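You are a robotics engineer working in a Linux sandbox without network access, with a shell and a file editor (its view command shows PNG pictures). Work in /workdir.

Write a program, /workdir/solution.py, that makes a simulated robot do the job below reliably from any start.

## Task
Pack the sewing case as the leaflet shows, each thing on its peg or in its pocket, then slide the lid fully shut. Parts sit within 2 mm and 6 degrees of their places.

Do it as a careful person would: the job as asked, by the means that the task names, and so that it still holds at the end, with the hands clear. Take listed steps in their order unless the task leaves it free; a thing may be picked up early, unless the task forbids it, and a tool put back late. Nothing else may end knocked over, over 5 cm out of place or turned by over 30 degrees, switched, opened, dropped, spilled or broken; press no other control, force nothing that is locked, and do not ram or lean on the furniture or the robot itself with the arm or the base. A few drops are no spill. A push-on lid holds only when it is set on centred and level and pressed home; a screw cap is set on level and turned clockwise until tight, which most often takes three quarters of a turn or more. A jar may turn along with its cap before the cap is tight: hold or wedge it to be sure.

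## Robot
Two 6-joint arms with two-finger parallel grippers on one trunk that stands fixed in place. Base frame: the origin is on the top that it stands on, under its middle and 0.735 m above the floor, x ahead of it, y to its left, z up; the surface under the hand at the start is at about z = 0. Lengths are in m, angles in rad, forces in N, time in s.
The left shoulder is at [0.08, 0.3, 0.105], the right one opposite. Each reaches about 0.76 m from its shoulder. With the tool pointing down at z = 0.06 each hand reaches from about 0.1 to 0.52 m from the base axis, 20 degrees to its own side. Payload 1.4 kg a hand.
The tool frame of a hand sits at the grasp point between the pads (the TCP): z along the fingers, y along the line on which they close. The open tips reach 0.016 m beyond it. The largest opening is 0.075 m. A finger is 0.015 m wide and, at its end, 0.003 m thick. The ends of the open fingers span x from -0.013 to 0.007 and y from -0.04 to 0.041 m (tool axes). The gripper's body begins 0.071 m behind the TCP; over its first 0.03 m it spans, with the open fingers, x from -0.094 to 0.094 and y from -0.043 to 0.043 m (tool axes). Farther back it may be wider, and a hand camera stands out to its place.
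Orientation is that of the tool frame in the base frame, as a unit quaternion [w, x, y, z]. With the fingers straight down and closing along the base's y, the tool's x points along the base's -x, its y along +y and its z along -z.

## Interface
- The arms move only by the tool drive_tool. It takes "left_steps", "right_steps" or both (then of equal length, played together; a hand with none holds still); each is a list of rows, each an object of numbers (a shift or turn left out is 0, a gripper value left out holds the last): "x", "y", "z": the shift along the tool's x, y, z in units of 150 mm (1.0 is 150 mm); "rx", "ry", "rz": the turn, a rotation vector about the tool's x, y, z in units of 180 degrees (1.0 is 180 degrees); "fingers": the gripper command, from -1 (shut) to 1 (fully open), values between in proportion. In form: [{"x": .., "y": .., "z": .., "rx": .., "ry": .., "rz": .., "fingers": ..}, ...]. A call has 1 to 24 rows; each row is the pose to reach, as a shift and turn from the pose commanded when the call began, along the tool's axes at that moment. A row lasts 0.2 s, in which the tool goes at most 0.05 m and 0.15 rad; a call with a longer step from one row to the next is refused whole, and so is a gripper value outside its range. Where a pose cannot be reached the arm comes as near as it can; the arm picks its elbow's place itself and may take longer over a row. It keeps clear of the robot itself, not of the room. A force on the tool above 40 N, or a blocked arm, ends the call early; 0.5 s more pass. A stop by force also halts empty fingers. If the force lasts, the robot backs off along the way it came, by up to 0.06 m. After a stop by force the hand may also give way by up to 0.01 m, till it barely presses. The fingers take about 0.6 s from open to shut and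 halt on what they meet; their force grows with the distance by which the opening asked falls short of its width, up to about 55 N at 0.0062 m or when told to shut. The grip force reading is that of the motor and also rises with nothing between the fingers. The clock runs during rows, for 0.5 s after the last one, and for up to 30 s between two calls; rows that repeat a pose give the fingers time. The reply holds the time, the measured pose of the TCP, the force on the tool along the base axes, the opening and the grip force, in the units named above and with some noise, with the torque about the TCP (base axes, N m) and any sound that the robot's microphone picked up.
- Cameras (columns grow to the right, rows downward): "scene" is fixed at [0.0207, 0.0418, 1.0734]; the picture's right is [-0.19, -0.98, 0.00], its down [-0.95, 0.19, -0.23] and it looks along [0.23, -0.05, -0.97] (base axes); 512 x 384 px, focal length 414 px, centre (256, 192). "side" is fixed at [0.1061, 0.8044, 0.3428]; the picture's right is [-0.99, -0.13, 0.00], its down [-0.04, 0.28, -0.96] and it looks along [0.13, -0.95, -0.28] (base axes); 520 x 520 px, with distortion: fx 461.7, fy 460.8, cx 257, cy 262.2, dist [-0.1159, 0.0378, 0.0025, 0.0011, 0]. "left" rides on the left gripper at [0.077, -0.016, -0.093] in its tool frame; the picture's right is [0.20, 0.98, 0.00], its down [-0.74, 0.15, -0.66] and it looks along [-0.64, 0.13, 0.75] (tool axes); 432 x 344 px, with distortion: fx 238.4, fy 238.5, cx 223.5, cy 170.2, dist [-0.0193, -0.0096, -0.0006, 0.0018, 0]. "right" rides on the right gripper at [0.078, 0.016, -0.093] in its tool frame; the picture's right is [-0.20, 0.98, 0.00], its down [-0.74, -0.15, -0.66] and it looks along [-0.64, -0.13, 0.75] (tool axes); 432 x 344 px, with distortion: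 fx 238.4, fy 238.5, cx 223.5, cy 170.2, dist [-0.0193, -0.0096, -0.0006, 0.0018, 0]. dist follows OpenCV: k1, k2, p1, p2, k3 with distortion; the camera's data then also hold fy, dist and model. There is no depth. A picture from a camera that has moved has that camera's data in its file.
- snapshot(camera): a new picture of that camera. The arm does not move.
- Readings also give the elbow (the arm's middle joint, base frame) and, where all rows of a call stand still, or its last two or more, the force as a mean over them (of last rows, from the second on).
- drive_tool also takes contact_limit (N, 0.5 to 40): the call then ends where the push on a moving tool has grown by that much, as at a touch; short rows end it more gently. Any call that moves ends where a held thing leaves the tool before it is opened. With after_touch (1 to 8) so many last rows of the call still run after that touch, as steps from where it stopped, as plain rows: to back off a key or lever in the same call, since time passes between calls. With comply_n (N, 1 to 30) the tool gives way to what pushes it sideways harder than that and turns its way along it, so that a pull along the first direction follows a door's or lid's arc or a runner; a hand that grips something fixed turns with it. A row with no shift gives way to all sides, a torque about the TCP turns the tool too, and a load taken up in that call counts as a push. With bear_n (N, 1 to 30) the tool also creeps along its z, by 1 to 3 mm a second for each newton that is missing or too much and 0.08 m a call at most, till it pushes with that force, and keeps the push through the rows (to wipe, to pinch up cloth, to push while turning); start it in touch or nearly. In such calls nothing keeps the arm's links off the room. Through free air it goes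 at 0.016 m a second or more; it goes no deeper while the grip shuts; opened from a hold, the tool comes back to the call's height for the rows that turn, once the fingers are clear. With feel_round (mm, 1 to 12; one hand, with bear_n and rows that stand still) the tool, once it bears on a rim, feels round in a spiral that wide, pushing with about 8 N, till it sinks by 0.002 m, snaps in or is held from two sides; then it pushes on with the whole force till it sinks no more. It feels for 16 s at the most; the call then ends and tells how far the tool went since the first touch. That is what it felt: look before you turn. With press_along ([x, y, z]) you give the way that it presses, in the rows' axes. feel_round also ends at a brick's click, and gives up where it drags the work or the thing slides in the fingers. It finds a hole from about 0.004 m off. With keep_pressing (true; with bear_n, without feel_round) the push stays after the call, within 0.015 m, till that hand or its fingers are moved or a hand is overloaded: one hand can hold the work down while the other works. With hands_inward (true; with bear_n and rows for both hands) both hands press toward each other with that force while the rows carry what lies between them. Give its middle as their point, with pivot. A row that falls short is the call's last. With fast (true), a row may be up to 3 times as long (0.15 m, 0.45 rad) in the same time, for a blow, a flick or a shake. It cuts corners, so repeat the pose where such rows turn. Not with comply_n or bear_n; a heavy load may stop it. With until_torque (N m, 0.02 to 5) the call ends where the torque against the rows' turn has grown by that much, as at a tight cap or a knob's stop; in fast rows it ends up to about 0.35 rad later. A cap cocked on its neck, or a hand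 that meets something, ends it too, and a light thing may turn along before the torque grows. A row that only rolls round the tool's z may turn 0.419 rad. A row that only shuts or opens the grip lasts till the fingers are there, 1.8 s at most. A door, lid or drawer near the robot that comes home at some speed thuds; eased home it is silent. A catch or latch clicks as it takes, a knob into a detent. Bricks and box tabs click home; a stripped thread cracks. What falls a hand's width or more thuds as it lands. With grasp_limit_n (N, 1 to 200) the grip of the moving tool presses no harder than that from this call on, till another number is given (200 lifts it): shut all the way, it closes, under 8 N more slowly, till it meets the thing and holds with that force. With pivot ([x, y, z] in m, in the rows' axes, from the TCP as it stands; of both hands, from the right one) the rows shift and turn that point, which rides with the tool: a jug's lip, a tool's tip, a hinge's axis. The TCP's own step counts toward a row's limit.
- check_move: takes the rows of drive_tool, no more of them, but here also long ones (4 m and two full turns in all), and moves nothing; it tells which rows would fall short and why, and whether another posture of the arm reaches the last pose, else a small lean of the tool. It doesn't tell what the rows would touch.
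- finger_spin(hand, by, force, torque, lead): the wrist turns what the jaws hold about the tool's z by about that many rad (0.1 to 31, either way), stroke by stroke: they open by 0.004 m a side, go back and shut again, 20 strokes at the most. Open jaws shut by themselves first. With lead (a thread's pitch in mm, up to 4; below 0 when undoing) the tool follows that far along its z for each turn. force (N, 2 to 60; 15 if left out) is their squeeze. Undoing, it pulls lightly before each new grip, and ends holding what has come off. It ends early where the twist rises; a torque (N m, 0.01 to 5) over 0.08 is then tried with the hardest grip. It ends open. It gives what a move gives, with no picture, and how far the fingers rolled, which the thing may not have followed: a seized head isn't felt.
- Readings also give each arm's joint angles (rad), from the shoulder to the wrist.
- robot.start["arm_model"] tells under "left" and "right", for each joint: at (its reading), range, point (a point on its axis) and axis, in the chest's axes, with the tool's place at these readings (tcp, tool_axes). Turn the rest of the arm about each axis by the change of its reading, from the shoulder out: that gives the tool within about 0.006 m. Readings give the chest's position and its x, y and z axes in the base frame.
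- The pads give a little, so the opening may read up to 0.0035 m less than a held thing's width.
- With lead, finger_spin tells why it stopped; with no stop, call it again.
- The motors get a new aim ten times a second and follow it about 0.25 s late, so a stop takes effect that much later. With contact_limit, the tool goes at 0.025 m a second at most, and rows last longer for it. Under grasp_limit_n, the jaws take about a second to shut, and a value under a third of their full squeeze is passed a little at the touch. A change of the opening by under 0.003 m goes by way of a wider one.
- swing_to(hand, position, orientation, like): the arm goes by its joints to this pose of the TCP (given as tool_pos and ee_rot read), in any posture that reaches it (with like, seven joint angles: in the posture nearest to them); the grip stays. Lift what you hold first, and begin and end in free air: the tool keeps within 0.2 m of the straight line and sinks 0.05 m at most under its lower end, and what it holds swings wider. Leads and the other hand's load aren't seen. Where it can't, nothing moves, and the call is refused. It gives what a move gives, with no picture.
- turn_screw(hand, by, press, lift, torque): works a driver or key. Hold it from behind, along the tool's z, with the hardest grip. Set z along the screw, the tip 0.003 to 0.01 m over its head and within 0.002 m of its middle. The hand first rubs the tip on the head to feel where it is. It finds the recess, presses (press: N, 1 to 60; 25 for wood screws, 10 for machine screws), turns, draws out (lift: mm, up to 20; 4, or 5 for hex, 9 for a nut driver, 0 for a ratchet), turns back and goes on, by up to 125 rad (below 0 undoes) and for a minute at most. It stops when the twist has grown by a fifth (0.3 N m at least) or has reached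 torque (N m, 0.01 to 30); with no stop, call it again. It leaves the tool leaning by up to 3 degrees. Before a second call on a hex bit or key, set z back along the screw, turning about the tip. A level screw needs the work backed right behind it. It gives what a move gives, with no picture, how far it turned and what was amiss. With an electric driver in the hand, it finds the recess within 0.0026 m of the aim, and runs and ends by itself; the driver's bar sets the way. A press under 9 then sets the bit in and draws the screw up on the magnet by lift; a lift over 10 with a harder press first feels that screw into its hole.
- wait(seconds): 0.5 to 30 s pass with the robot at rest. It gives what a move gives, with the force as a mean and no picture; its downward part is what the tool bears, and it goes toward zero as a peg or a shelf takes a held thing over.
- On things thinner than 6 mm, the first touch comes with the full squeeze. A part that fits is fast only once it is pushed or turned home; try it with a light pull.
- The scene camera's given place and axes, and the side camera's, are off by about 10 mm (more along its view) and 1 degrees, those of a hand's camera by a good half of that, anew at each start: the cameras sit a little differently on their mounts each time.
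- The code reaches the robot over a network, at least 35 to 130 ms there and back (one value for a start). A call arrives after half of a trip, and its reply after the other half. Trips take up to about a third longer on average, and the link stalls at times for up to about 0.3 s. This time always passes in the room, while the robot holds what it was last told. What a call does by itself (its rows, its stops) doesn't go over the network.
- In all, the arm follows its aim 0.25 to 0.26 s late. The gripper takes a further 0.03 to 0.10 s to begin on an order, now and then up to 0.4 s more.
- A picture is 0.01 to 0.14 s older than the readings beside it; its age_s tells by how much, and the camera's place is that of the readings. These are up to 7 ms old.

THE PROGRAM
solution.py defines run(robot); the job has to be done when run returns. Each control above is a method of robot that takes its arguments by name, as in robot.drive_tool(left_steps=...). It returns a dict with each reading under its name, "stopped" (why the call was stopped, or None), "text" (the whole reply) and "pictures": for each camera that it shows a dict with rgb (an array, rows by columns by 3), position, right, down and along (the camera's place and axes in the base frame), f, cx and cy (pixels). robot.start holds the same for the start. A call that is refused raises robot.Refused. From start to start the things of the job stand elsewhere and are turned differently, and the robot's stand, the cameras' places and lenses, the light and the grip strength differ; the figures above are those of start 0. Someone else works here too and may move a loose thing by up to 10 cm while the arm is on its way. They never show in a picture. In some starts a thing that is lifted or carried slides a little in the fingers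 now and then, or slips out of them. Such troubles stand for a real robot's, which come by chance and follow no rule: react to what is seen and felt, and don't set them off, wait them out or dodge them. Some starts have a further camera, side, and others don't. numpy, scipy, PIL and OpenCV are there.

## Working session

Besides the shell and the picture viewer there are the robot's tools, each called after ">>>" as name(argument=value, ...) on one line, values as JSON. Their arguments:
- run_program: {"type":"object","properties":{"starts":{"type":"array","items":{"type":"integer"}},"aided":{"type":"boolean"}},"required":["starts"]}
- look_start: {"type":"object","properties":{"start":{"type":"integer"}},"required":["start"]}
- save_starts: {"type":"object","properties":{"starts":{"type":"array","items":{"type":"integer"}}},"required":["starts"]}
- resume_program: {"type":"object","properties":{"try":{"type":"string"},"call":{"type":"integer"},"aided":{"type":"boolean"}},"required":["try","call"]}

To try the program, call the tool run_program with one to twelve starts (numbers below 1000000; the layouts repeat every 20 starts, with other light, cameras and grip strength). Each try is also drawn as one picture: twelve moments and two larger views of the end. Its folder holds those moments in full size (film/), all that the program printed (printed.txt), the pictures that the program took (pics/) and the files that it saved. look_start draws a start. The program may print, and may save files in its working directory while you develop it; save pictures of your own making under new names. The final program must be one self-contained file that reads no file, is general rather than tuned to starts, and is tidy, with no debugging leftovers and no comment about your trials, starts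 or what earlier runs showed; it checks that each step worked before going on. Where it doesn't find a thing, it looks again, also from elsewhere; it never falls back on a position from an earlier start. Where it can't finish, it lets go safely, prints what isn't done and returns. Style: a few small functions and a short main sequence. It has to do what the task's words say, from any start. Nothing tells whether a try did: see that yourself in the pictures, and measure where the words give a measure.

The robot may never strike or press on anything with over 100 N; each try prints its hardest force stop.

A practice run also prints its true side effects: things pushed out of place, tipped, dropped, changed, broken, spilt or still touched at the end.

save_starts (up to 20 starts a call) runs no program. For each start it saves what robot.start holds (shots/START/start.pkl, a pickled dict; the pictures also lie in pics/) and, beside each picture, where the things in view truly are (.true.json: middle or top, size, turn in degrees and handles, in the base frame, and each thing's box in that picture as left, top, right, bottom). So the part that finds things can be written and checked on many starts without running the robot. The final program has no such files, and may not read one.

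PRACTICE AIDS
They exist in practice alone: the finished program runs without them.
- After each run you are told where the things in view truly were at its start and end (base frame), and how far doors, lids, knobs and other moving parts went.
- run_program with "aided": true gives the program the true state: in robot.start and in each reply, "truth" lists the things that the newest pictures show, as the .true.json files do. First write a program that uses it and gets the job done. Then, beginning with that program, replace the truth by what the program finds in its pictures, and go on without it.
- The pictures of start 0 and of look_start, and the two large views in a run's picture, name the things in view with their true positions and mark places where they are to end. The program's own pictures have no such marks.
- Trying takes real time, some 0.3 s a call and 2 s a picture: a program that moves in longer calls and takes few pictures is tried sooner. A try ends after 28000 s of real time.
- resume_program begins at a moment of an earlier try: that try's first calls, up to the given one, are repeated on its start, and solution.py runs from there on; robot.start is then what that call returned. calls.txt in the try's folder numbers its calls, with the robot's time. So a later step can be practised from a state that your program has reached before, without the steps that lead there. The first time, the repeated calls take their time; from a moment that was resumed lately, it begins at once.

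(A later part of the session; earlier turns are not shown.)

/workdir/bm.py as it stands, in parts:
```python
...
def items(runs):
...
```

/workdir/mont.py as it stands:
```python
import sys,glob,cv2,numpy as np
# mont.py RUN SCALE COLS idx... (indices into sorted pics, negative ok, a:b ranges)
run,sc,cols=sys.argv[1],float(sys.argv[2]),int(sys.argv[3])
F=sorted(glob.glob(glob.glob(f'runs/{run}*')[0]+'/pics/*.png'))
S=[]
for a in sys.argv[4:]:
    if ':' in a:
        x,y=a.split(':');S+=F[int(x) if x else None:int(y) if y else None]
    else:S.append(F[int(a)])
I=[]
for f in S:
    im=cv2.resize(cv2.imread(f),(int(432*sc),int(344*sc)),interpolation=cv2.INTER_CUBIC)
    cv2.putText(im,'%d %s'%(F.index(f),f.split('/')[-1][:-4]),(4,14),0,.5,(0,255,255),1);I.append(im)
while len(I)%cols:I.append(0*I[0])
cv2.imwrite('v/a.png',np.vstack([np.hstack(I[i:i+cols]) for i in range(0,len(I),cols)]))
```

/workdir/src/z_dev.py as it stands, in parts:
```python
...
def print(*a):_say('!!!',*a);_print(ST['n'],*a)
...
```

View /workdir/v/b.png

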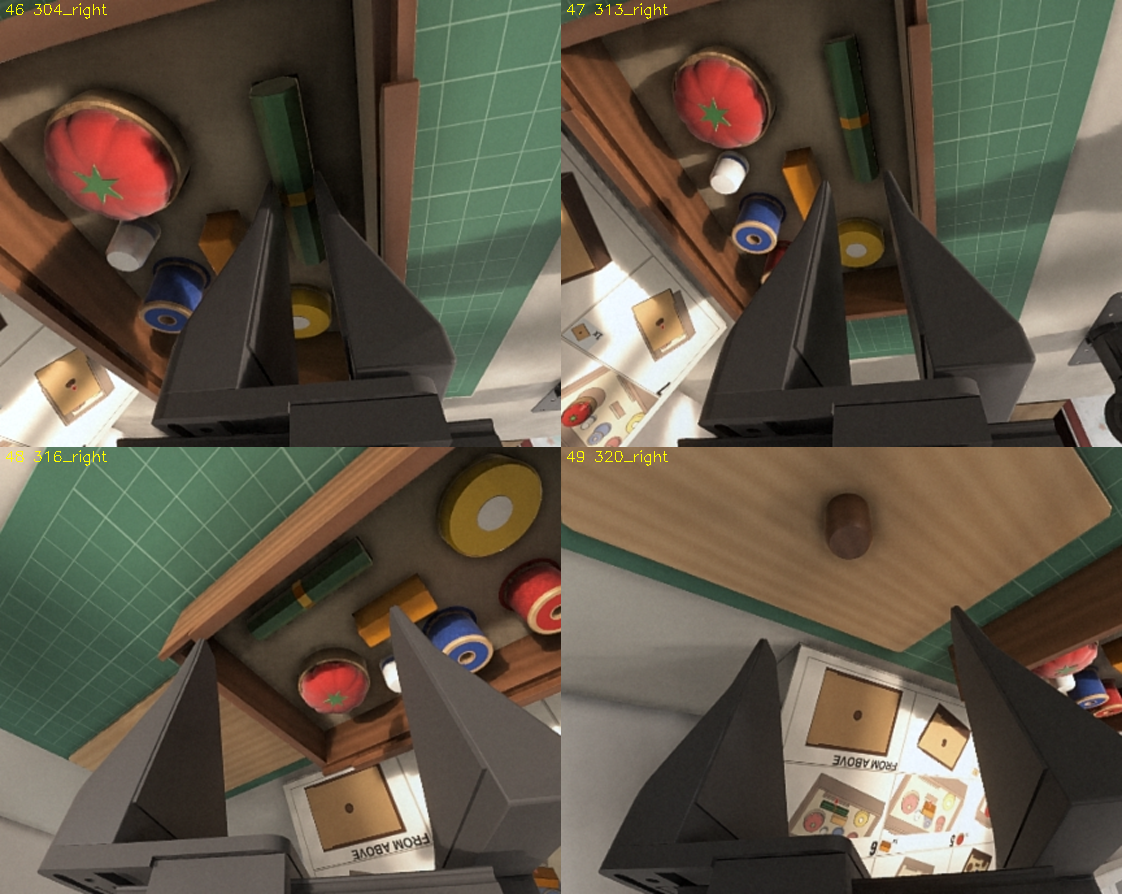

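View /workdir/v/c.png

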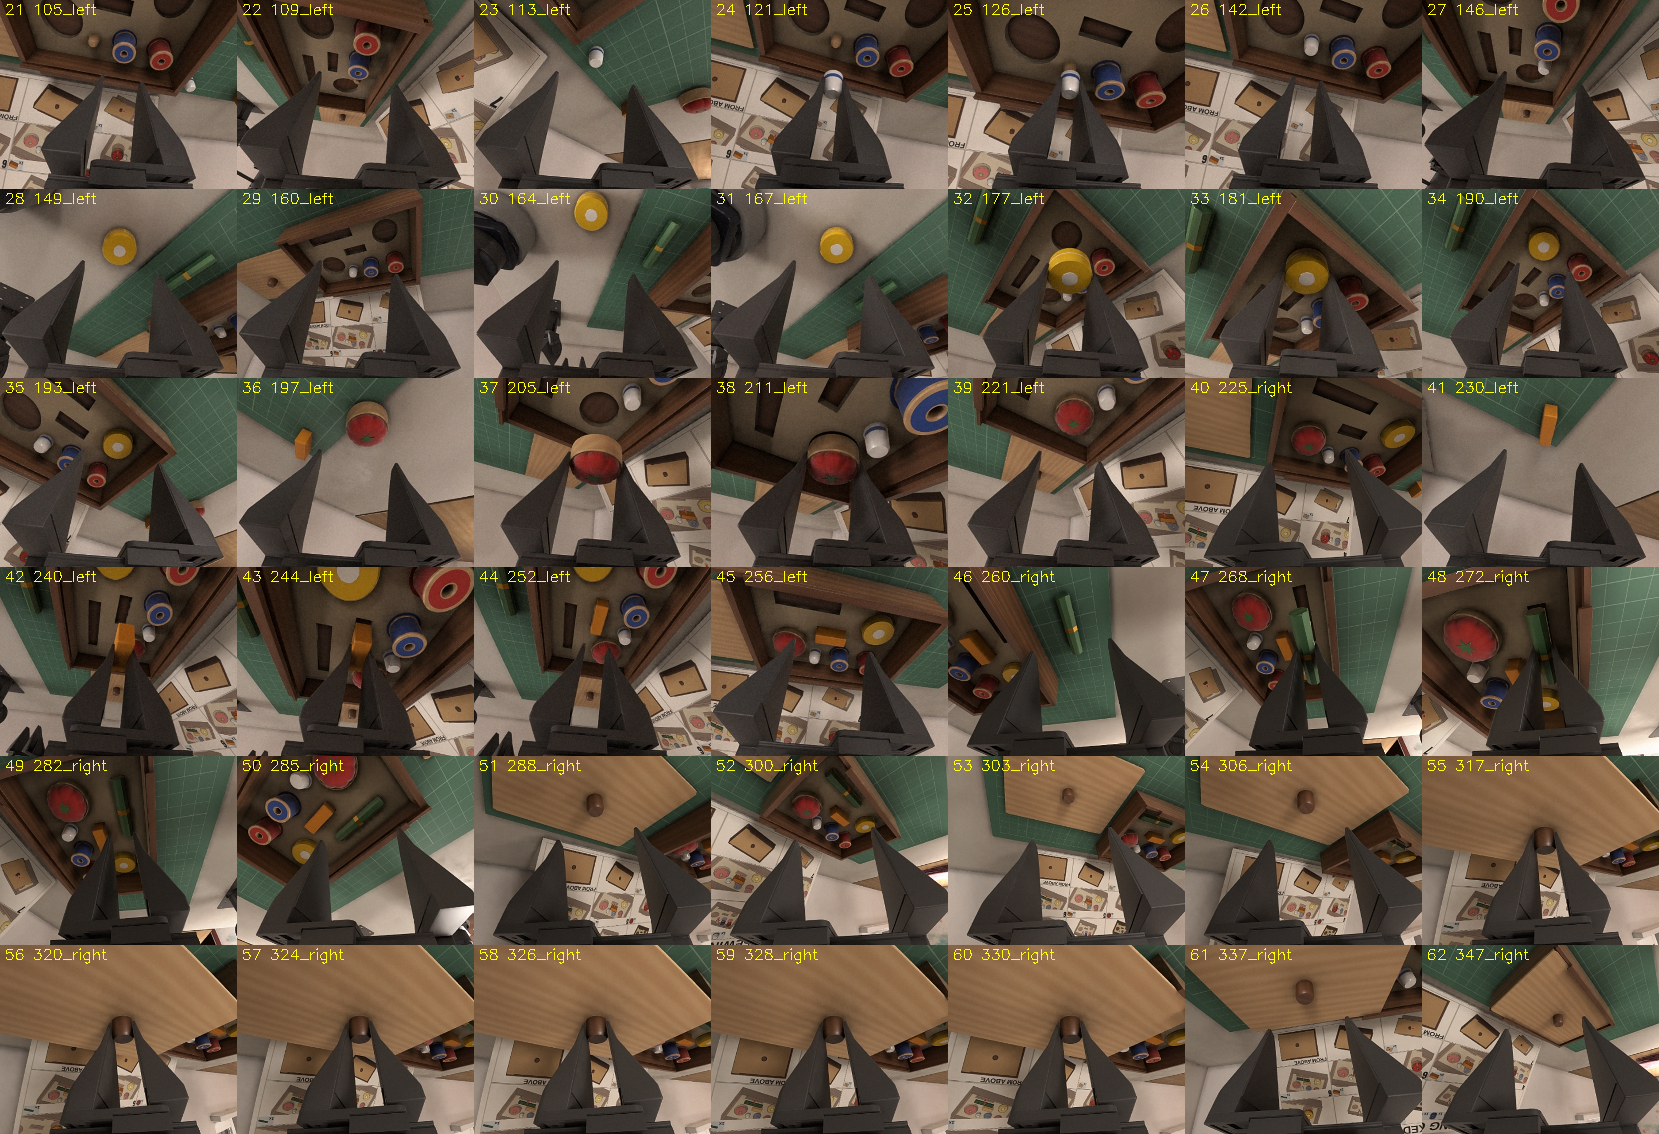

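View /workdir/v/a.png

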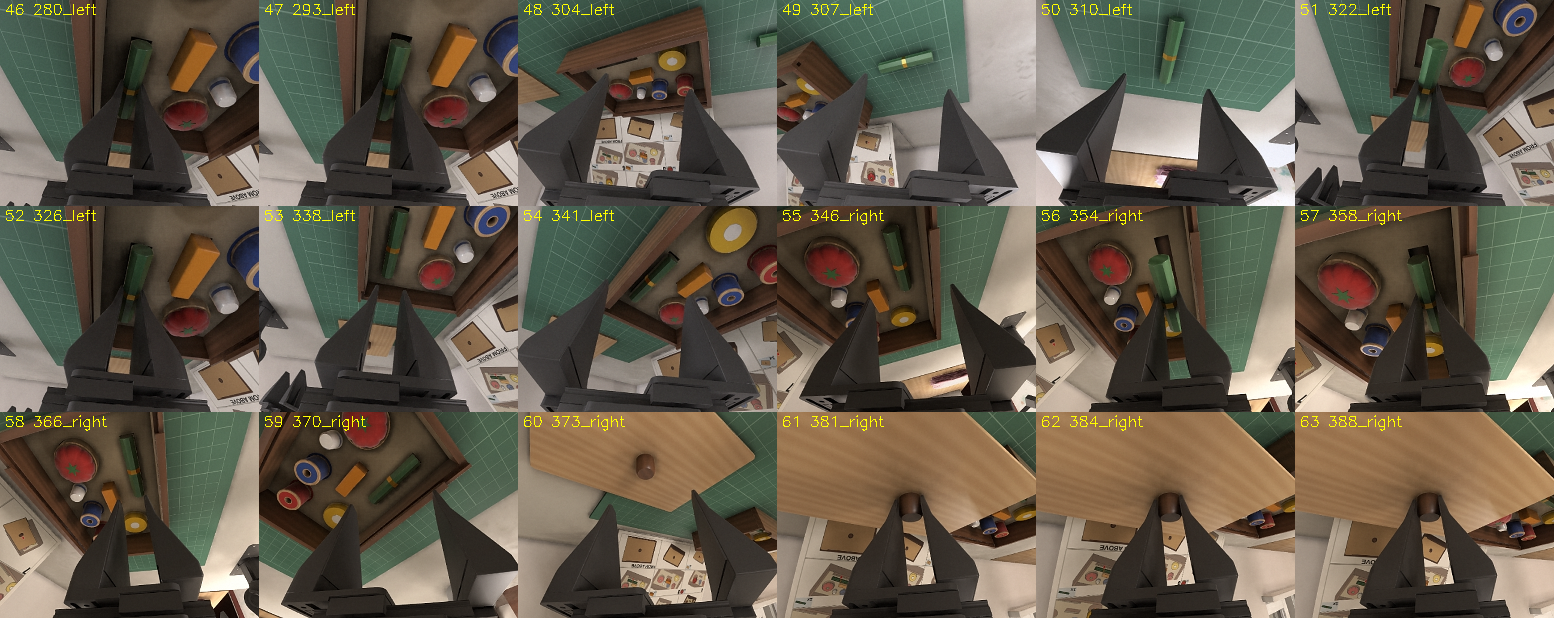

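>>> run_program(starts=[223,224,225,226,227,228,230,231,232,234,237,239])

```text
start 223: the program ran to its end; ended at 475 s after 313 calls; force stops 0; side effects: none; picture: runs/038_start223/film.png
truly, at the start (base frame, m): wooden sewing case middle [0.385, -0.03, 0.035], turned -90.0 degrees; red cotton reel middle [0.41, 0.378, 0.015], turned 102.0 degrees; blue cotton reel middle [0.198, -0.389, 0.021], turned 9.0 degrees; china thimble middle [0.288, 0.278, 0.018], turned -141.0 degrees; tomato pincushion middle [0.479, 0.284, 0.023], turned -104.0 degrees; round pocket tape middle [0.117, -0.044, 0.011], turned -107.0 degrees; beeswax block middle [0.221, 0.17, 0.02], turned -37.0 degrees; green needle case middle [0.25, -0.02, 0.014], turned -175.0 degrees; sliding lid middle [0.4, -0.312, 0.019], turned 94.0 degrees; sewing case project board middle [0.355, -0.06, 0.003], turned -90.0 degrees; sewing case leaflet middle [0.631, -0.016, 0.133], turned -89.0 degrees; winder project board middle [0.259, -0.06, -0.228], turned -90.0 degrees
truly, at the end (base frame, m): wooden sewing case middle [0.385, -0.03, 0.035], turned -90.0 degrees; red cotton reel middle [0.421, 0.042, 0.035], turned -5.0 degrees; blue cotton reel middle [0.421, -0.008, 0.035], turned 98.0 degrees; china thimble middle [0.424, -0.05, 0.032], turned 161.0 degrees; tomato pincushion middle [0.407, -0.092, 0.029], turned -177.0 degrees; round pocket tape middle [0.356, 0.034, 0.023], turned -77.0 degrees; beeswax block middle [0.379, -0.03, 0.026], turned -89.0 degrees; sliding lid middle [0.385, -0.034, 0.066], turned 90.0 degrees; folded pink t-shirt middle [0.247, 0.745, 0.031], turned -89.0 degrees; folded pink t-shirt middle [0.25, 0.749, 0.01], turned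 -91.0 degrees; sewing case project board middle [0.355, -0.06, 0.003], turned -90.0 degrees; black lower mast middle [0.189, -0.352, -0.314], turned -90.0 degrees

start 224: the program ran to its end; ended at 527 s after 328 calls; force stops 0; side effects: none; picture: runs/038_start224/film.png
truly, at the start (base frame, m): wooden sewing case middle [0.335, 0.12, 0.035], turned -90.0 degrees; red cotton reel middle [0.282, 0.416, 0.021], turned 138.0 degrees; blue cotton reel middle [0.155, -0.047, 0.021], turned 178.0 degrees; china thimble middle [0.157, 0.039, 0.018], turned 176.0 degrees; tomato pincushion middle [0.185, 0.383, 0.023], turned 18.0 degrees; round pocket tape middle [0.2, -0.164, 0.017], turned 111.0 degrees; beeswax block middle [0.184, 0.457, 0.014], turned -9.0 degrees; green needle case middle [0.2, 0.13, 0.014], turned -177.0 degrees; sliding lid middle [0.365, -0.138, 0.019], turned -90.0 degrees; sewing case project board middle [0.305, 0.09, 0.003], turned -90.0 degrees; sewing case leaflet middle [0.585, 0.077, 0.133], turned -90.0 degrees
truly, at the end (base frame, m): wooden sewing case middle [0.335, 0.12, 0.035], turned -90.0 degrees; red cotton reel middle [0.371, 0.192, 0.035], turned -14.0 degrees; blue cotton reel middle [0.371, 0.142, 0.035], turned -106.0 degrees; china thimble middle [0.374, 0.1, 0.032], turned -111.0 degrees; tomato pincushion middle [0.356, 0.058, 0.029], turned -144.0 degrees; round pocket tape middle [0.307, 0.183, 0.023], turned 126.0 degrees; beeswax block middle [0.329, 0.12, 0.026], turned -90.0 degrees; green needle case middle [0.289, 0.084, 0.022], turned -162.0 degrees; sliding lid middle [0.335, 0.116, 0.066], turned -90.0 degrees; sewing case project board middle [0.305, 0.09, 0.003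], turned -90.0 degrees

start 225: the program ran to its end; ended at 504 s after 336 calls; force stops 0; side effects: none; picture: runs/038_start225/film.png
truly, at the start (base frame, m): wooden sewing case middle [0.36, 0.013, 0.035], turned -106.0 degrees; red cotton reel middle [0.393, 0.23, 0.021], turned 89.0 degrees; blue cotton reel middle [0.123, -0.021, 0.018], turned -119.0 degrees; china thimble middle [0.15, 0.134, 0.018], turned -131.0 degrees; tomato pincushion middle [0.435, 0.332, 0.021], turned 155.0 degrees; round pocket tape middle [0.182, -0.154, 0.017], turned 126.0 degrees; beeswax block middle [0.139, 0.218, 0.019], turned -129.0 degrees; green needle case middle [0.196, 0.021, 0.014], turned -178.0 degrees; sliding lid middle [0.357, -0.271, 0.019], turned -82.0 degrees; sewing case project board middle [0.3, -0.022, 0.003], turned -91.0 degrees; sewing case leaflet middle [0.591, 0.009, 0.133], turned -92.0 degrees
truly, at the end (base frame, m): wooden sewing case middle [0.36, 0.013, 0.035], turned -106.0 degrees; red cotton reel middle [0.415, 0.072, 0.035], turned 0.0 degrees; blue cotton reel middle [0.4, 0.024, 0.035], turned -161.0 degrees; china thimble middle [0.393, -0.018, 0.032], turned -120.0 degrees; tomato pincushion middle [0.364, -0.053, 0.029], turned -6.0 degrees; round pocket tape middle [0.35, 0.081, 0.023], turned 108.0 degrees; beeswax block middle [0.354, 0.015, 0.026], turned -106.0 degrees; green needle case middle [0.305, -0.009, 0.022], turned -16.0 degrees; sliding lid middle [0.358, 0.009, 0.066], turned -106.0 degrees; folded pink t-shirt middle [0.197, 0.795, 0.031], turned -89.0 degrees; folded pink t-shirt middle [0.2, 0.799, 0.01], turned -91.0 degrees; sewing case project board middle [0.3, -0.022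, 0.003], turned -91.0 degrees
Trying again: the right arm stopped: stopped in row 5 (right hand): the held thing left the tool; the commanded pose is now the measured one

start 226: the program ran to its end; ended at 448 s after 289 calls; force stops 0; side effects: none; picture: runs/038_start226/film.png
truly, at the start (base frame, m): wooden sewing case middle [0.375, 0.052, 0.035], turned -92.0 degrees; red cotton reel middle [0.473, 0.442, 0.015], turned 175.0 degrees; blue cotton reel middle [0.244, -0.052, 0.021], turned -50.0 degrees; china thimble middle [0.343, 0.332, 0.018], turned 178.0 degrees; tomato pincushion middle [0.206, 0.21, 0.023], turned 145.0 degrees; round pocket tape middle [0.211, -0.29, 0.017], turned -162.0 degrees; beeswax block middle [0.44, 0.353, 0.02], turned 85.0 degrees; green needle case middle [0.241, 0.068, 0.014], turned 174.0 degrees; sliding lid middle [0.382, -0.291, 0.019], turned 176.0 degrees; sewing case project board middle [0.344, 0.024, 0.003], turned -92.0 degrees; sewing case leaflet middle [0.637, 0.008, 0.133], turned -90.0 degrees
truly, at the end (base frame, m): wooden sewing case middle [0.375, 0.053, 0.035], turned -92.0 degrees; red cotton reel middle [0.414, 0.123, 0.035], turned 71.0 degrees; blue cotton reel middle [0.412, 0.073, 0.035], turned -50.0 degrees; china thimble middle [0.414, 0.031, 0.032], turned 150.0 degrees; tomato pincushion middle [0.395, -0.01, 0.029], turned 37.0 degrees; round pocket tape middle [0.349, 0.117, 0.023], turned 138.0 degrees; beeswax block middle [0.369, 0.053, 0.026], turned -93.0 degrees; green needle case middle [0.328, 0.019, 0.022], turned -165.0 degrees; sliding lid middle [0.375, 0.049, 0.066], turned 88.0 degrees; sewing case project board middle [0.344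, 0.024, 0.003], turned -92.0 degrees

start 227: the program ran to its end; ended at 611 s after 373 calls; force stops 0; side effects: none; picture: runs/038_start227/film.png
truly, at the start (base frame, m): wooden sewing case middle [0.385, -0.03, 0.035], turned -90.0 degrees; red cotton reel middle [0.44, 0.156, 0.021], turned 98.0 degrees; blue cotton reel middle [0.288, -0.182, 0.021], turned 16.0 degrees; china thimble middle [0.109, 0.007, 0.012], turned 143.0 degrees; tomato pincushion middle [0.363, 0.228, 0.023], turned 135.0 degrees; round pocket tape middle [0.147, -0.124, 0.011], turned -125.0 degrees; beeswax block middle [0.254, 0.058, 0.02], turned -28.0 degrees; green needle case middle [0.25, -0.02, 0.014], turned -175.0 degrees; sliding lid middle [0.398, -0.317, 0.019], turned -5.0 degrees; sewing case project board middle [0.355, -0.06, 0.003], turned -90.0 degrees; sewing case leaflet middle [0.64, -0.073, 0.133], turned -92.0 degrees
truly, at the end (base frame, m): wooden sewing case middle [0.385, -0.03, 0.035], turned -90.0 degrees; red cotton reel middle [0.421, 0.042, 0.035], turned 27.0 degrees; blue cotton reel middle [0.421, -0.008, 0.035], turned -29.0 degrees; china thimble middle [0.425, -0.05, 0.032], turned 53.0 degrees; tomato pincushion middle [0.407, -0.092, 0.029], turned 77.0 degrees; round pocket tape middle [0.357, 0.034, 0.023], turned 147.0 degrees; beeswax block middle [0.379, -0.03, 0.026], turned -90.0 degrees; green needle case middle [0.339, -0.066, 0.022], turned -163.0 degrees; sliding lid middle [0.385, -0.034, 0.066], turned -90.0 degrees; sewing case project board middle [0.355, -0.06, 0.003], turned -90.0 degrees
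Trying again: the fingers missed the tape

start 228: the program ran to its end; ended at 519 s after 329 calls; force stops 0; side effects: none; picture: runs/038_start228/film.png
truly, at the start (base frame, m): wooden sewing case middle [0.371, 0.05, 0.035], turned -90.0 degrees; red cotton reel middle [0.242, 0.344, 0.021], turned -106.0 degrees; blue cotton reel middle [0.228, -0.051, 0.021], turned -176.0 degrees; china thimble middle [0.471, 0.395, 0.009], turned 179.0 degrees; tomato pincushion middle [0.331, 0.386, 0.02], turned -5.0 degrees; round pocket tape middle [0.137, -0.135, 0.011], turned -83.0 degrees; beeswax block middle [0.444, 0.322, 0.02], turned 81.0 degrees; green needle case middle [0.236, 0.06, 0.014], turned -178.0 degrees; sliding lid middle [0.388, -0.305, 0.019], turned -105.0 degrees; sewing case project board middle [0.341, 0.02, 0.003], turned -90.0 degrees; sewing case leaflet middle [0.635, 0.004, 0.133], turned -88.0 degrees
truly, at the end (base frame, m): wooden sewing case middle [0.371, 0.05, 0.035], turned -90.0 degrees; red cotton reel middle [0.408, 0.123, 0.035], turned 148.0 degrees; blue cotton reel middle [0.407, 0.073, 0.035], turned -99.0 degrees; china thimble middle [0.411, 0.031, 0.032], turned -86.0 degrees; tomato pincushion middle [0.393, -0.011, 0.029], turned -104.0 degrees; round pocket tape middle [0.343, 0.114, 0.023], turned 6.0 degrees; beeswax block middle [0.366, 0.05, 0.026], turned -90.0 degrees; green needle case middle [0.326, 0.014, 0.022], turned -162.0 degrees; sliding lid middle [0.372, 0.046, 0.066], turned -90.0 degrees; sewing case project board middle [0.341, 0.02, 0.003], turned -90.0 degrees
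Trying again: the thimble is not properly in the fingers

start 230: the program ran to its end; ended at 533 s after 342 calls; force stops 0; side effects: none; picture: runs/038_start230/film.png
truly, at the start (base frame, m): wooden sewing case middle [0.39, -0.015, 0.035], turned 0.0 degrees; red cotton reel middle [0.345, 0.291, 0.021], turned -156.0 degrees; blue cotton reel middle [0.2, -0.048, 0.021], turned -91.0 degrees; china thimble middle [0.345, 0.111, 0.018], turned 79.0 degrees; tomato pincushion middle [0.212, 0.185, 0.023], turned 128.0 degrees; round pocket tape middle [0.251, -0.237, 0.017], turned 61.0 degrees; beeswax block middle [0.122, 0.039, 0.014], turned -118.0 degrees; green needle case middle [0.25, 0.03, 0.014], turned 159.0 degrees; sliding lid middle [0.398, -0.298, 0.019], turned 105.0 degrees; sewing case project board middle [0.355, -0.01, 0.003], turned -90.0 degrees; sewing case leaflet middle [0.637, -0.059, 0.133], turned -88.0 degrees
truly, at the end (base frame, m): wooden sewing case middle [0.366, -0.003, 0.035], turned -84.0 degrees; red cotton reel middle [0.393, 0.073, 0.035], turned 88.0 degrees; blue cotton reel middle [0.399, 0.023, 0.035], turned -176.0 degrees; china thimble middle [0.409, -0.018, 0.032], turned 12.0 degrees; tomato pincushion middle [0.395, -0.061, 0.029], turned 146.0 degrees; round pocket tape middle [0.331, 0.058, 0.023], turned 5.0 degrees; beeswax block middle [0.36, -0.003, 0.026], turned -83.0 degrees; green needle case middle [0.324, -0.044, 0.022], turned -156.0 degrees; sliding lid middle [0.367, -0.006, 0.066], turned 96.0 degrees; folded pink t-shirt middle [0.247, 0.795, 0.031], turned -89.0 degrees; sewing case project board middle [0.355, -0.01, 0.003], turned -90.0 degrees
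Trying again: the case is not where it was

start 231: the program ran to its end; ended at 411 s after 279 calls; force stops 0; side effects: none; picture: runs/038_start231/film.png
truly, at the start (base frame, m): wooden sewing case middle [0.359, 0.039, 0.035], turned -90.0 degrees; red cotton reel middle [0.199, 0.319, 0.021], turned -70.0 degrees; blue cotton reel middle [0.189, 0.132, 0.021], turned 115.0 degrees; china thimble middle [0.251, 0.132, 0.018], turned -72.0 degrees; tomato pincushion middle [0.409, 0.227, 0.023], turned 121.0 degrees; round pocket tape middle [0.146, -0.014, 0.011], turned -166.0 degrees; beeswax block middle [0.423, 0.35, 0.02], turned -59.0 degrees; green needle case middle [0.224, 0.049, 0.014], turned -170.0 degrees; sliding lid middle [0.233, -0.322, 0.019], turned 71.0 degrees; sewing case project board middle [0.329, 0.009, 0.003], turned -90.0 degrees; sewing case leaflet middle [0.621, 0.032, 0.133], turned -90.0 degrees
truly, at the end (base frame, m): wooden sewing case middle [0.359, 0.039, 0.035], turned -90.0 degrees; red cotton reel middle [0.395, 0.111, 0.035], turned 138.0 degrees; blue cotton reel middle [0.395, 0.061, 0.035], turned 144.0 degrees; china thimble middle [0.398, 0.019, 0.032], turned -35.0 degrees; tomato pincushion middle [0.381, -0.023, 0.029], turned 33.0 degrees; round pocket tape middle [0.331, 0.103, 0.023], turned -168.0 degrees; beeswax block middle [0.353, 0.039, 0.026], turned -90.0 degrees; green needle case middle [0.313, 0.003, 0.022], turned 0.0 degrees; sliding lid middle [0.359, 0.035, 0.066], turned 90.0 degrees; sewing case project board middle [0.329, 0.009, 0.003], turned -90.0 degrees

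start 232: the program ran to its end; ended at 453 s after 287 calls; force stops 0; side effects: none; picture: runs/038_start232/film.png
truly, at the start (base frame, m): wooden sewing case middle [0.364, -0.031, 0.035], turned -88.0 degrees; red cotton reel middle [0.37, 0.214, 0.021], turned 27.0 degrees; blue cotton reel middle [0.176, 0.061, 0.021], turned 134.0 degrees; china thimble middle [0.378, 0.164, 0.018], turned 44.0 degrees; tomato pincushion middle [0.38, 0.304, 0.02], turned -103.0 degrees; round pocket tape middle [0.186, -0.197, 0.017], turned 162.0 degrees; beeswax block middle [0.44, 0.227, 0.02], turned -118.0 degrees; green needle case middle [0.229, -0.026, 0.014], turned -168.0 degrees; sliding lid middle [0.34, -0.287, 0.019], turned 99.0 degrees; sewing case project board middle [0.335, -0.062, 0.003], turned -88.0 degrees; sewing case leaflet middle [0.623, -0.084, 0.133], turned -90.0 degrees
truly, at the end (base frame, m): wooden sewing case middle [0.364, -0.031, 0.035], turned -88.0 degrees; red cotton reel middle [0.398, 0.042, 0.035], turned -13.0 degrees; blue cotton reel middle [0.4, -0.008, 0.035], turned -163.0 degrees; china thimble middle [0.404, -0.049, 0.032], turned -20.0 degrees; tomato pincushion middle [0.389, -0.092, 0.029], turned 177.0 degrees; round pocket tape middle [0.335, 0.032, 0.023], turned 107.0 degrees; beeswax block middle [0.358, -0.031, 0.026], turned 92.0 degrees; green needle case middle [0.32, -0.069, 0.022], turned -160.0 degrees; sliding lid middle [0.364, -0.035, 0.066], turned 92.0 degrees; folded pink t-shirt middle [0.247, 0.745, 0.031], turned -89.0 degrees; folded pink t-shirt middle [0.25, 0.749, 0.01], turned -91.0 degrees; sewing case project board middle [0.335, -0.062, 0.003], turned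 -88.0 degrees

start 234: the program ran to its end; ended at 574 s after 359 calls; force stops 0; side effects: none; picture: runs/038_start234/film.png
truly, at the start (base frame, m): wooden sewing case middle [0.415, -0.2, 0.035], turned -99.0 degrees; red cotton reel middle [0.302, 0.248, 0.019], turned 118.0 degrees; blue cotton reel middle [0.124, -0.031, 0.015], turned 177.0 degrees; china thimble middle [0.267, 0.167, 0.018], turned -74.0 degrees; tomato pincushion middle [0.349, 0.046, 0.023], turned -164.0 degrees; round pocket tape middle [0.204, -0.141, 0.017], turned -86.0 degrees; beeswax block middle [0.36, 0.309, 0.014], turned -49.0 degrees; green needle case middle [0.25, -0.07, 0.014], turned 157.0 degrees; sliding lid middle [0.427, -0.439, 0.019], turned 173.0 degrees; sewing case project board middle [0.355, -0.11, 0.003], turned -90.0 degrees; sewing case leaflet middle [0.647, -0.1, 0.133], turned -91.0 degrees; folded pink t-shirt middle [0.247, 0.695, 0.031], turned -89.0 degrees; folded pink t-shirt middle [0.25, 0.699, 0.01], turned -91.0 degrees
truly, at the end (base frame, m): wooden sewing case middle [0.415, -0.2, 0.035], turned -99.0 degrees; red cotton reel middle [0.462, -0.134, 0.035], turned 108.0 degrees; blue cotton reel middle [0.454, -0.184, 0.035], turned 94.0 degrees; china thimble middle [0.451, -0.227, 0.032], turned -166.0 degrees; tomato pincushion middle [0.427, -0.265, 0.029], turned 14.0 degrees; round pocket tape middle [0.397, -0.133, 0.023], turned 157.0 degrees; beeswax block middle [0.409, -0.199, 0.026], turned -100.0 degrees; green needle case middle [0.364, -0.229, 0.022], turned 168.0 degrees; sliding lid middle [0.414, -0.204, 0.066], turned -99.0 degrees; folded pink t-shirt middle [0.247, 0.695, 0.031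], turned -89.0 degrees; folded pink t-shirt middle [0.25, 0.699, 0.01], turned -91.0 degrees; sewing case project board middle [0.355, -0.11, 0.003], turned -90.0 degrees
Trying again: the right arm stopped: stopped in row 8 (right hand): the held thing left the tool; the commanded pose is now the measured one

start 237: the program ran to its end; ended at 497 s after 322 calls; force stops 0; side effects: none; picture: runs/038_start237/film.png
truly, at the start (base frame, m): wooden sewing case middle [0.391, -0.011, 0.035], turned 0.0 degrees; red cotton reel middle [0.197, 0.276, 0.015], turned 28.0 degrees; blue cotton reel middle [0.282, -0.465, 0.021], turned -86.0 degrees; china thimble middle [0.295, 0.117, 0.018], turned 7.0 degrees; tomato pincushion middle [0.232, 0.165, 0.023], turned 108.0 degrees; round pocket tape middle [0.222, -0.412, 0.017], turned 76.0 degrees; beeswax block middle [0.53, 0.162, 0.014], turned -125.0 degrees; green needle case middle [0.246, -0.093, 0.014], turned -152.0 degrees; sliding lid middle [0.403, -0.417, 0.019], turned -88.0 degrees; sewing case project board middle [0.352, -0.13, 0.003], turned -88.0 degrees; sewing case leaflet middle [0.635, -0.11, 0.133], turned -90.0 degrees
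truly, at the end (base frame, m): wooden sewing case middle [0.373, -0.004, 0.035], turned -86.0 degrees; red cotton reel middle [0.403, 0.07, 0.035], turned -33.0 degrees; blue cotton reel middle [0.407, 0.021, 0.035], turned -51.0 degrees; china thimble middle [0.415, -0.021, 0.032], turned -64.0 degrees; tomato pincushion middle [0.4, -0.064, 0.029], turned 111.0 degrees; round pocket tape middle [0.34, 0.057, 0.023], turned 80.0 degrees; beeswax block middle [0.367, -0.005, 0.026], turned 94.0 degrees; green needle case middle [0.33, -0.044, 0.022], turned -132.0 degrees; sliding lid middle [0.374, -0.008, 0.066], turned -86.0 degrees; sewing case project board middle [0.352, -0.13, 0.003], turned -88.0 degrees

start 239: the program ran to its end; ended at 571 s after 385 calls; force stops 0; side effects: none; picture: runs/038_start239/film.png
truly, at the start (base frame, m): wooden sewing case middle [0.355, -0.032, 0.035], turned -89.0 degrees; red cotton reel middle [0.18, 0.125, 0.021], turned -121.0 degrees; blue cotton reel middle [0.239, -0.115, 0.021], turned 16.0 degrees; china thimble middle [0.212, 0.174, 0.018], turned -177.0 degrees; tomato pincushion middle [0.486, 0.202, 0.022], turned -34.0 degrees; round pocket tape middle [0.197, -0.262, 0.017], turned 114.0 degrees; beeswax block middle [0.399, 0.312, 0.008], turned 20.0 degrees; green needle case middle [0.22, -0.025, 0.014], turned -179.0 degrees; sliding lid middle [0.379, -0.327, 0.019], turned 89.0 degrees; sewing case leaflet middle [0.625, -0.146, 0.133], turned -90.0 degrees; sewing case project board middle [0.326, -0.063, 0.003], turned -89.0 degrees
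truly, at the end (base frame, m): wooden sewing case middle [0.379, 0.033, 0.035], turned -88.0 degrees; red cotton reel middle [0.412, 0.106, 0.035], turned -152.0 degrees; blue cotton reel middle [0.414, 0.056, 0.035], turned 67.0 degrees; china thimble middle [0.42, 0.014, 0.032], turned -175.0 degrees; tomato pincushion middle [0.404, -0.029, 0.029], turned -110.0 degrees; round pocket tape middle [0.349, 0.095, 0.023], turned -4.0 degrees; beeswax block middle [0.373, 0.033, 0.026], turned -87.0 degrees; sliding lid middle [0.379, 0.029, 0.066], turned 92.0 degrees; folded pink t-shirt middle [0.247, 0.745, 0.031], turned -89.0 degrees; folded pink t-shirt middle [0.25, 0.749, 0.01], turned -91.0 degrees; sewing case project board middle [0.326, -0.063, 0.003], turned -89.0 degrees
```

```bash
cd /workdir && python3 mont.py 038_start223 1.0 4 -12:-8 && cp v/a.png v/b1.png && python3 mont.py 038_start239 1.0 4 -12:-8 && python3 -c "
import cv2,numpy as np
cv2.imwrite('v/b.png',np.vstack([cv2.imread('v/b1.png'),cv2.imread('v/a.png')]))" && python3 mont.py 038_start225 0.42 9 11: && cp v/a.png v/c.png && python3 mont.py 038_start234 0.42 9 11:
```

```text
(no output)
```

View /workdir/v/b.png

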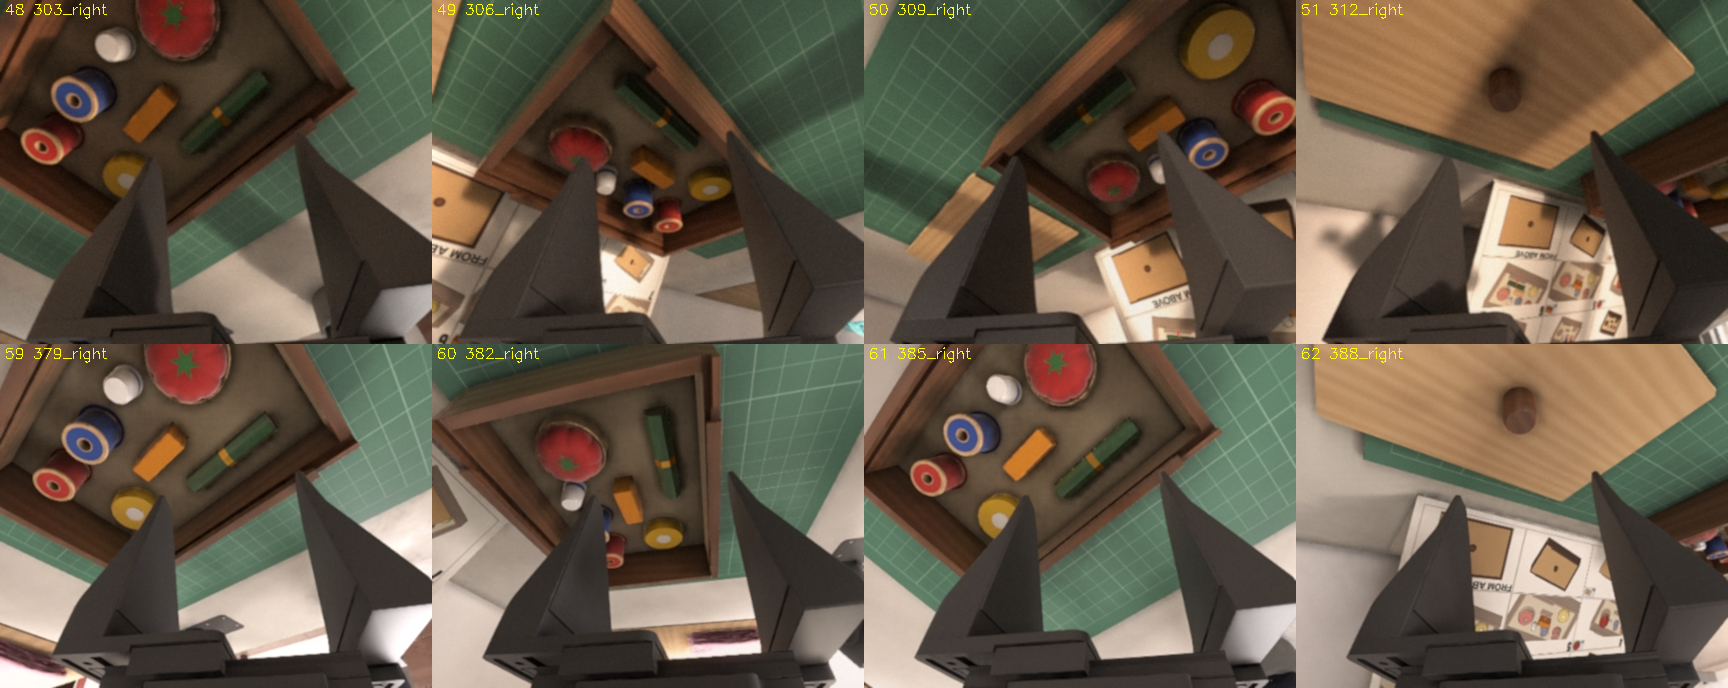

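View /workdir/runs/038_start239/film.png

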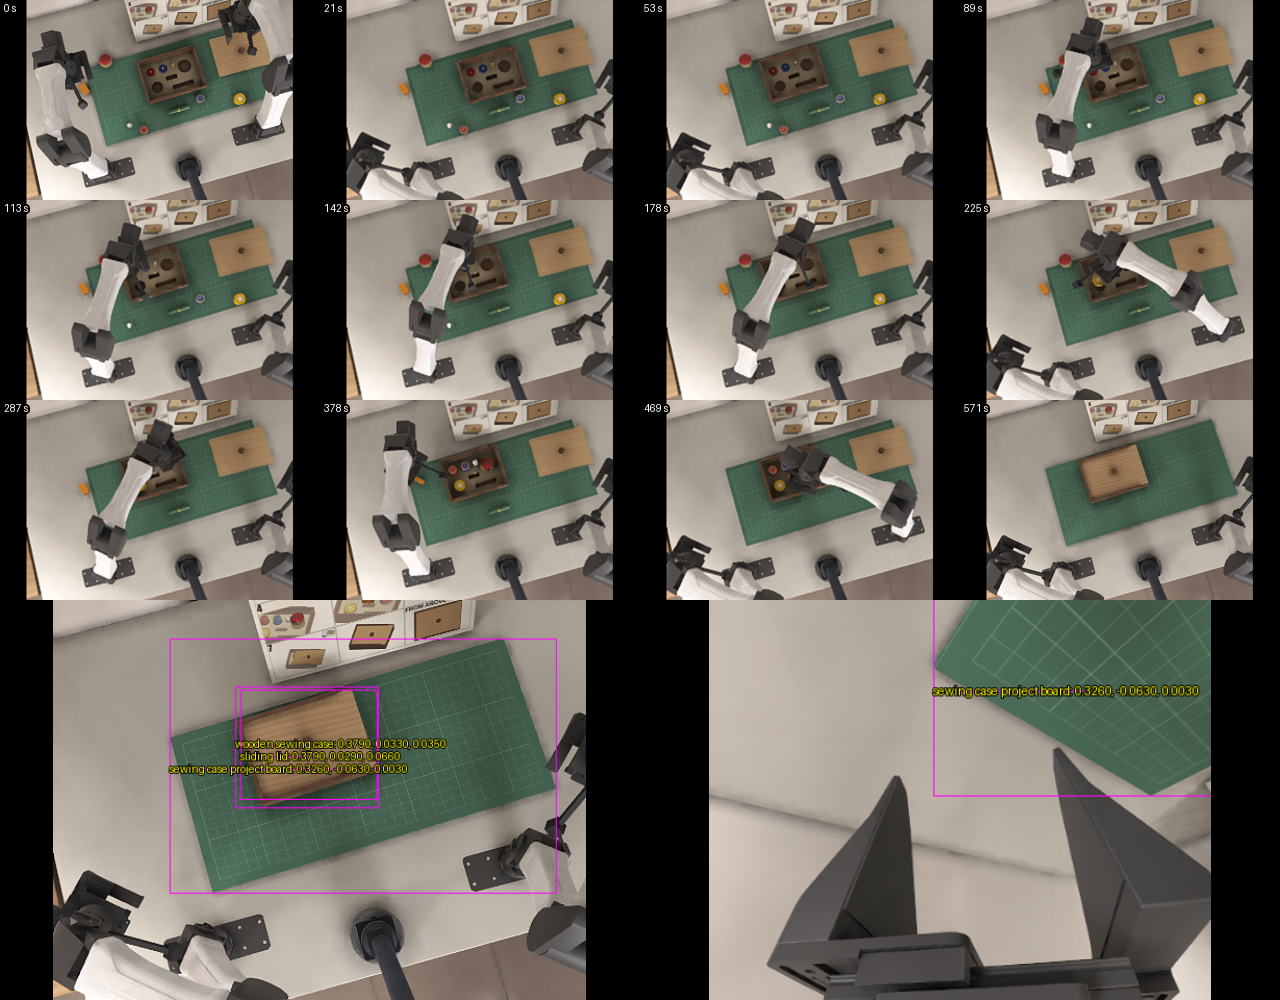

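View /workdir/v/c.png

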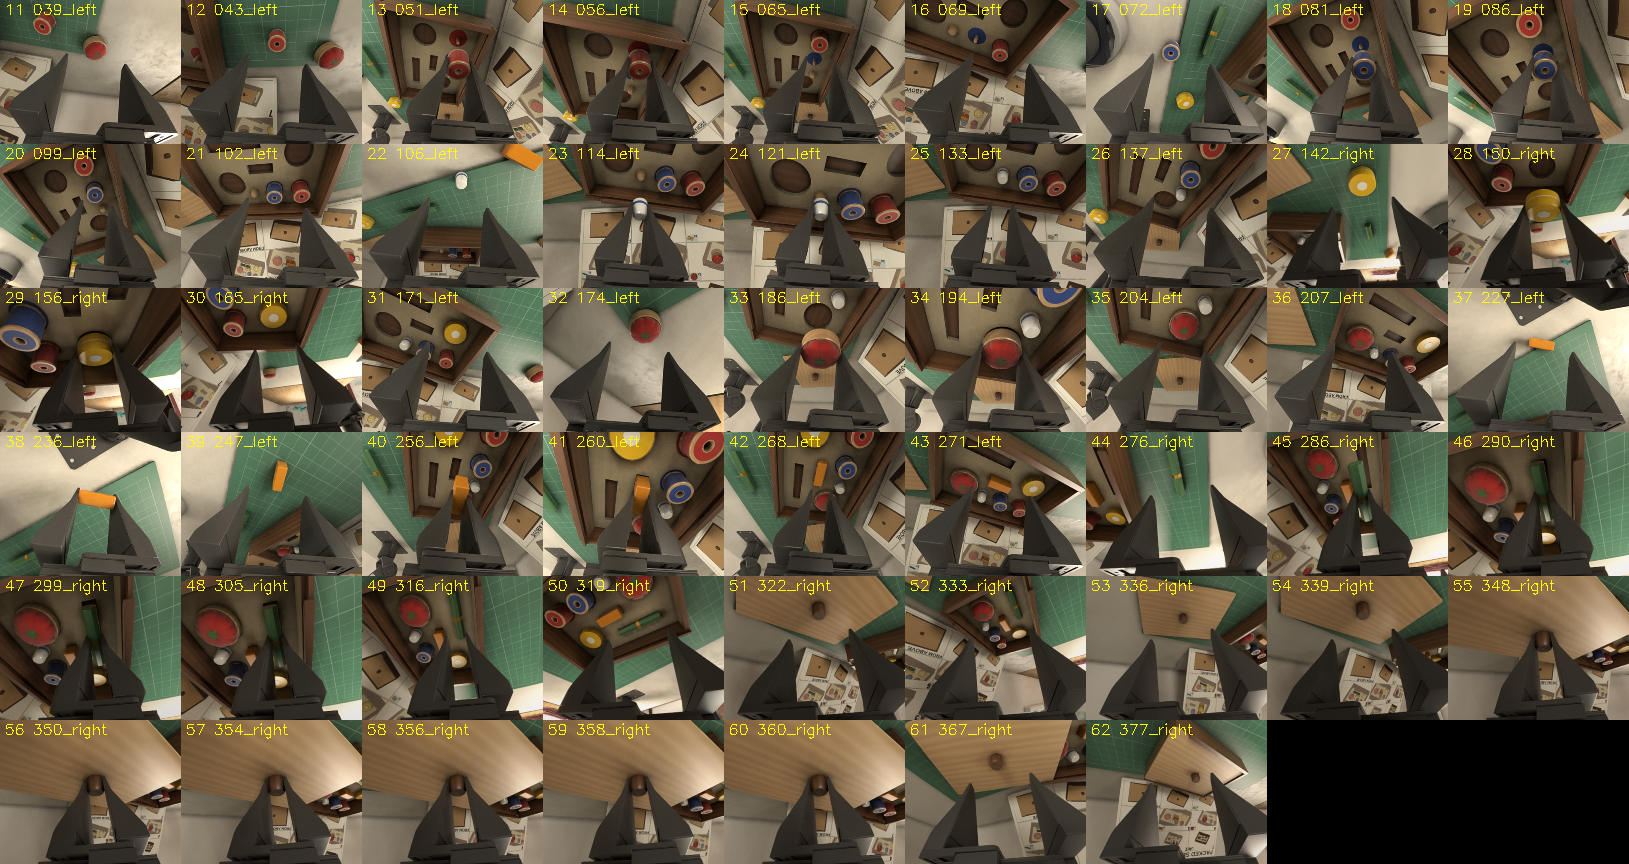

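View /workdir/v/a.png

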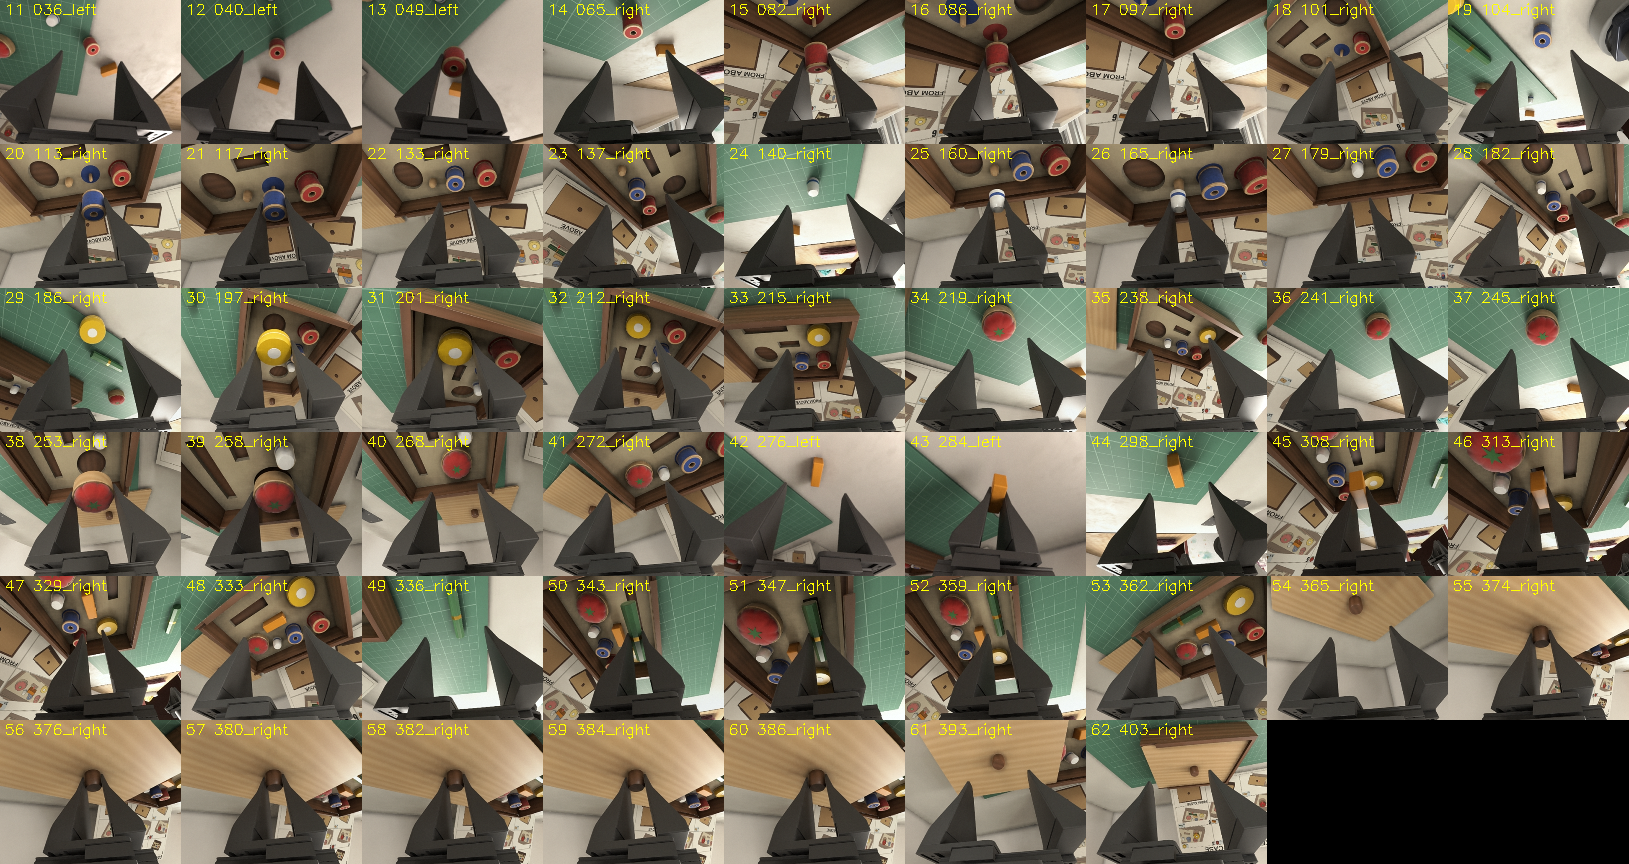

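```bash
cd /workdir && for r in 037_start218 038_start223 038_start239; do echo $r; grep snapshot runs/$r/calls.txt | tail -10 | head -1; done; python3 mont.py 038_start239 0.7 5 10:20; cat > solution.py <<'E'
def run(robot):
    for t in robot.snapshot(camera='right')['truth']:
        if 'needle' in t['name'] or 'wooden' in t['name']:
            print({k: v for k, v in t.items() if k != 'box'})
E
```

```text
037_start218
277 431.0 s snapshot
038_start223
271 417.1 s snapshot
038_start239
343 511.0 s snapshot
```

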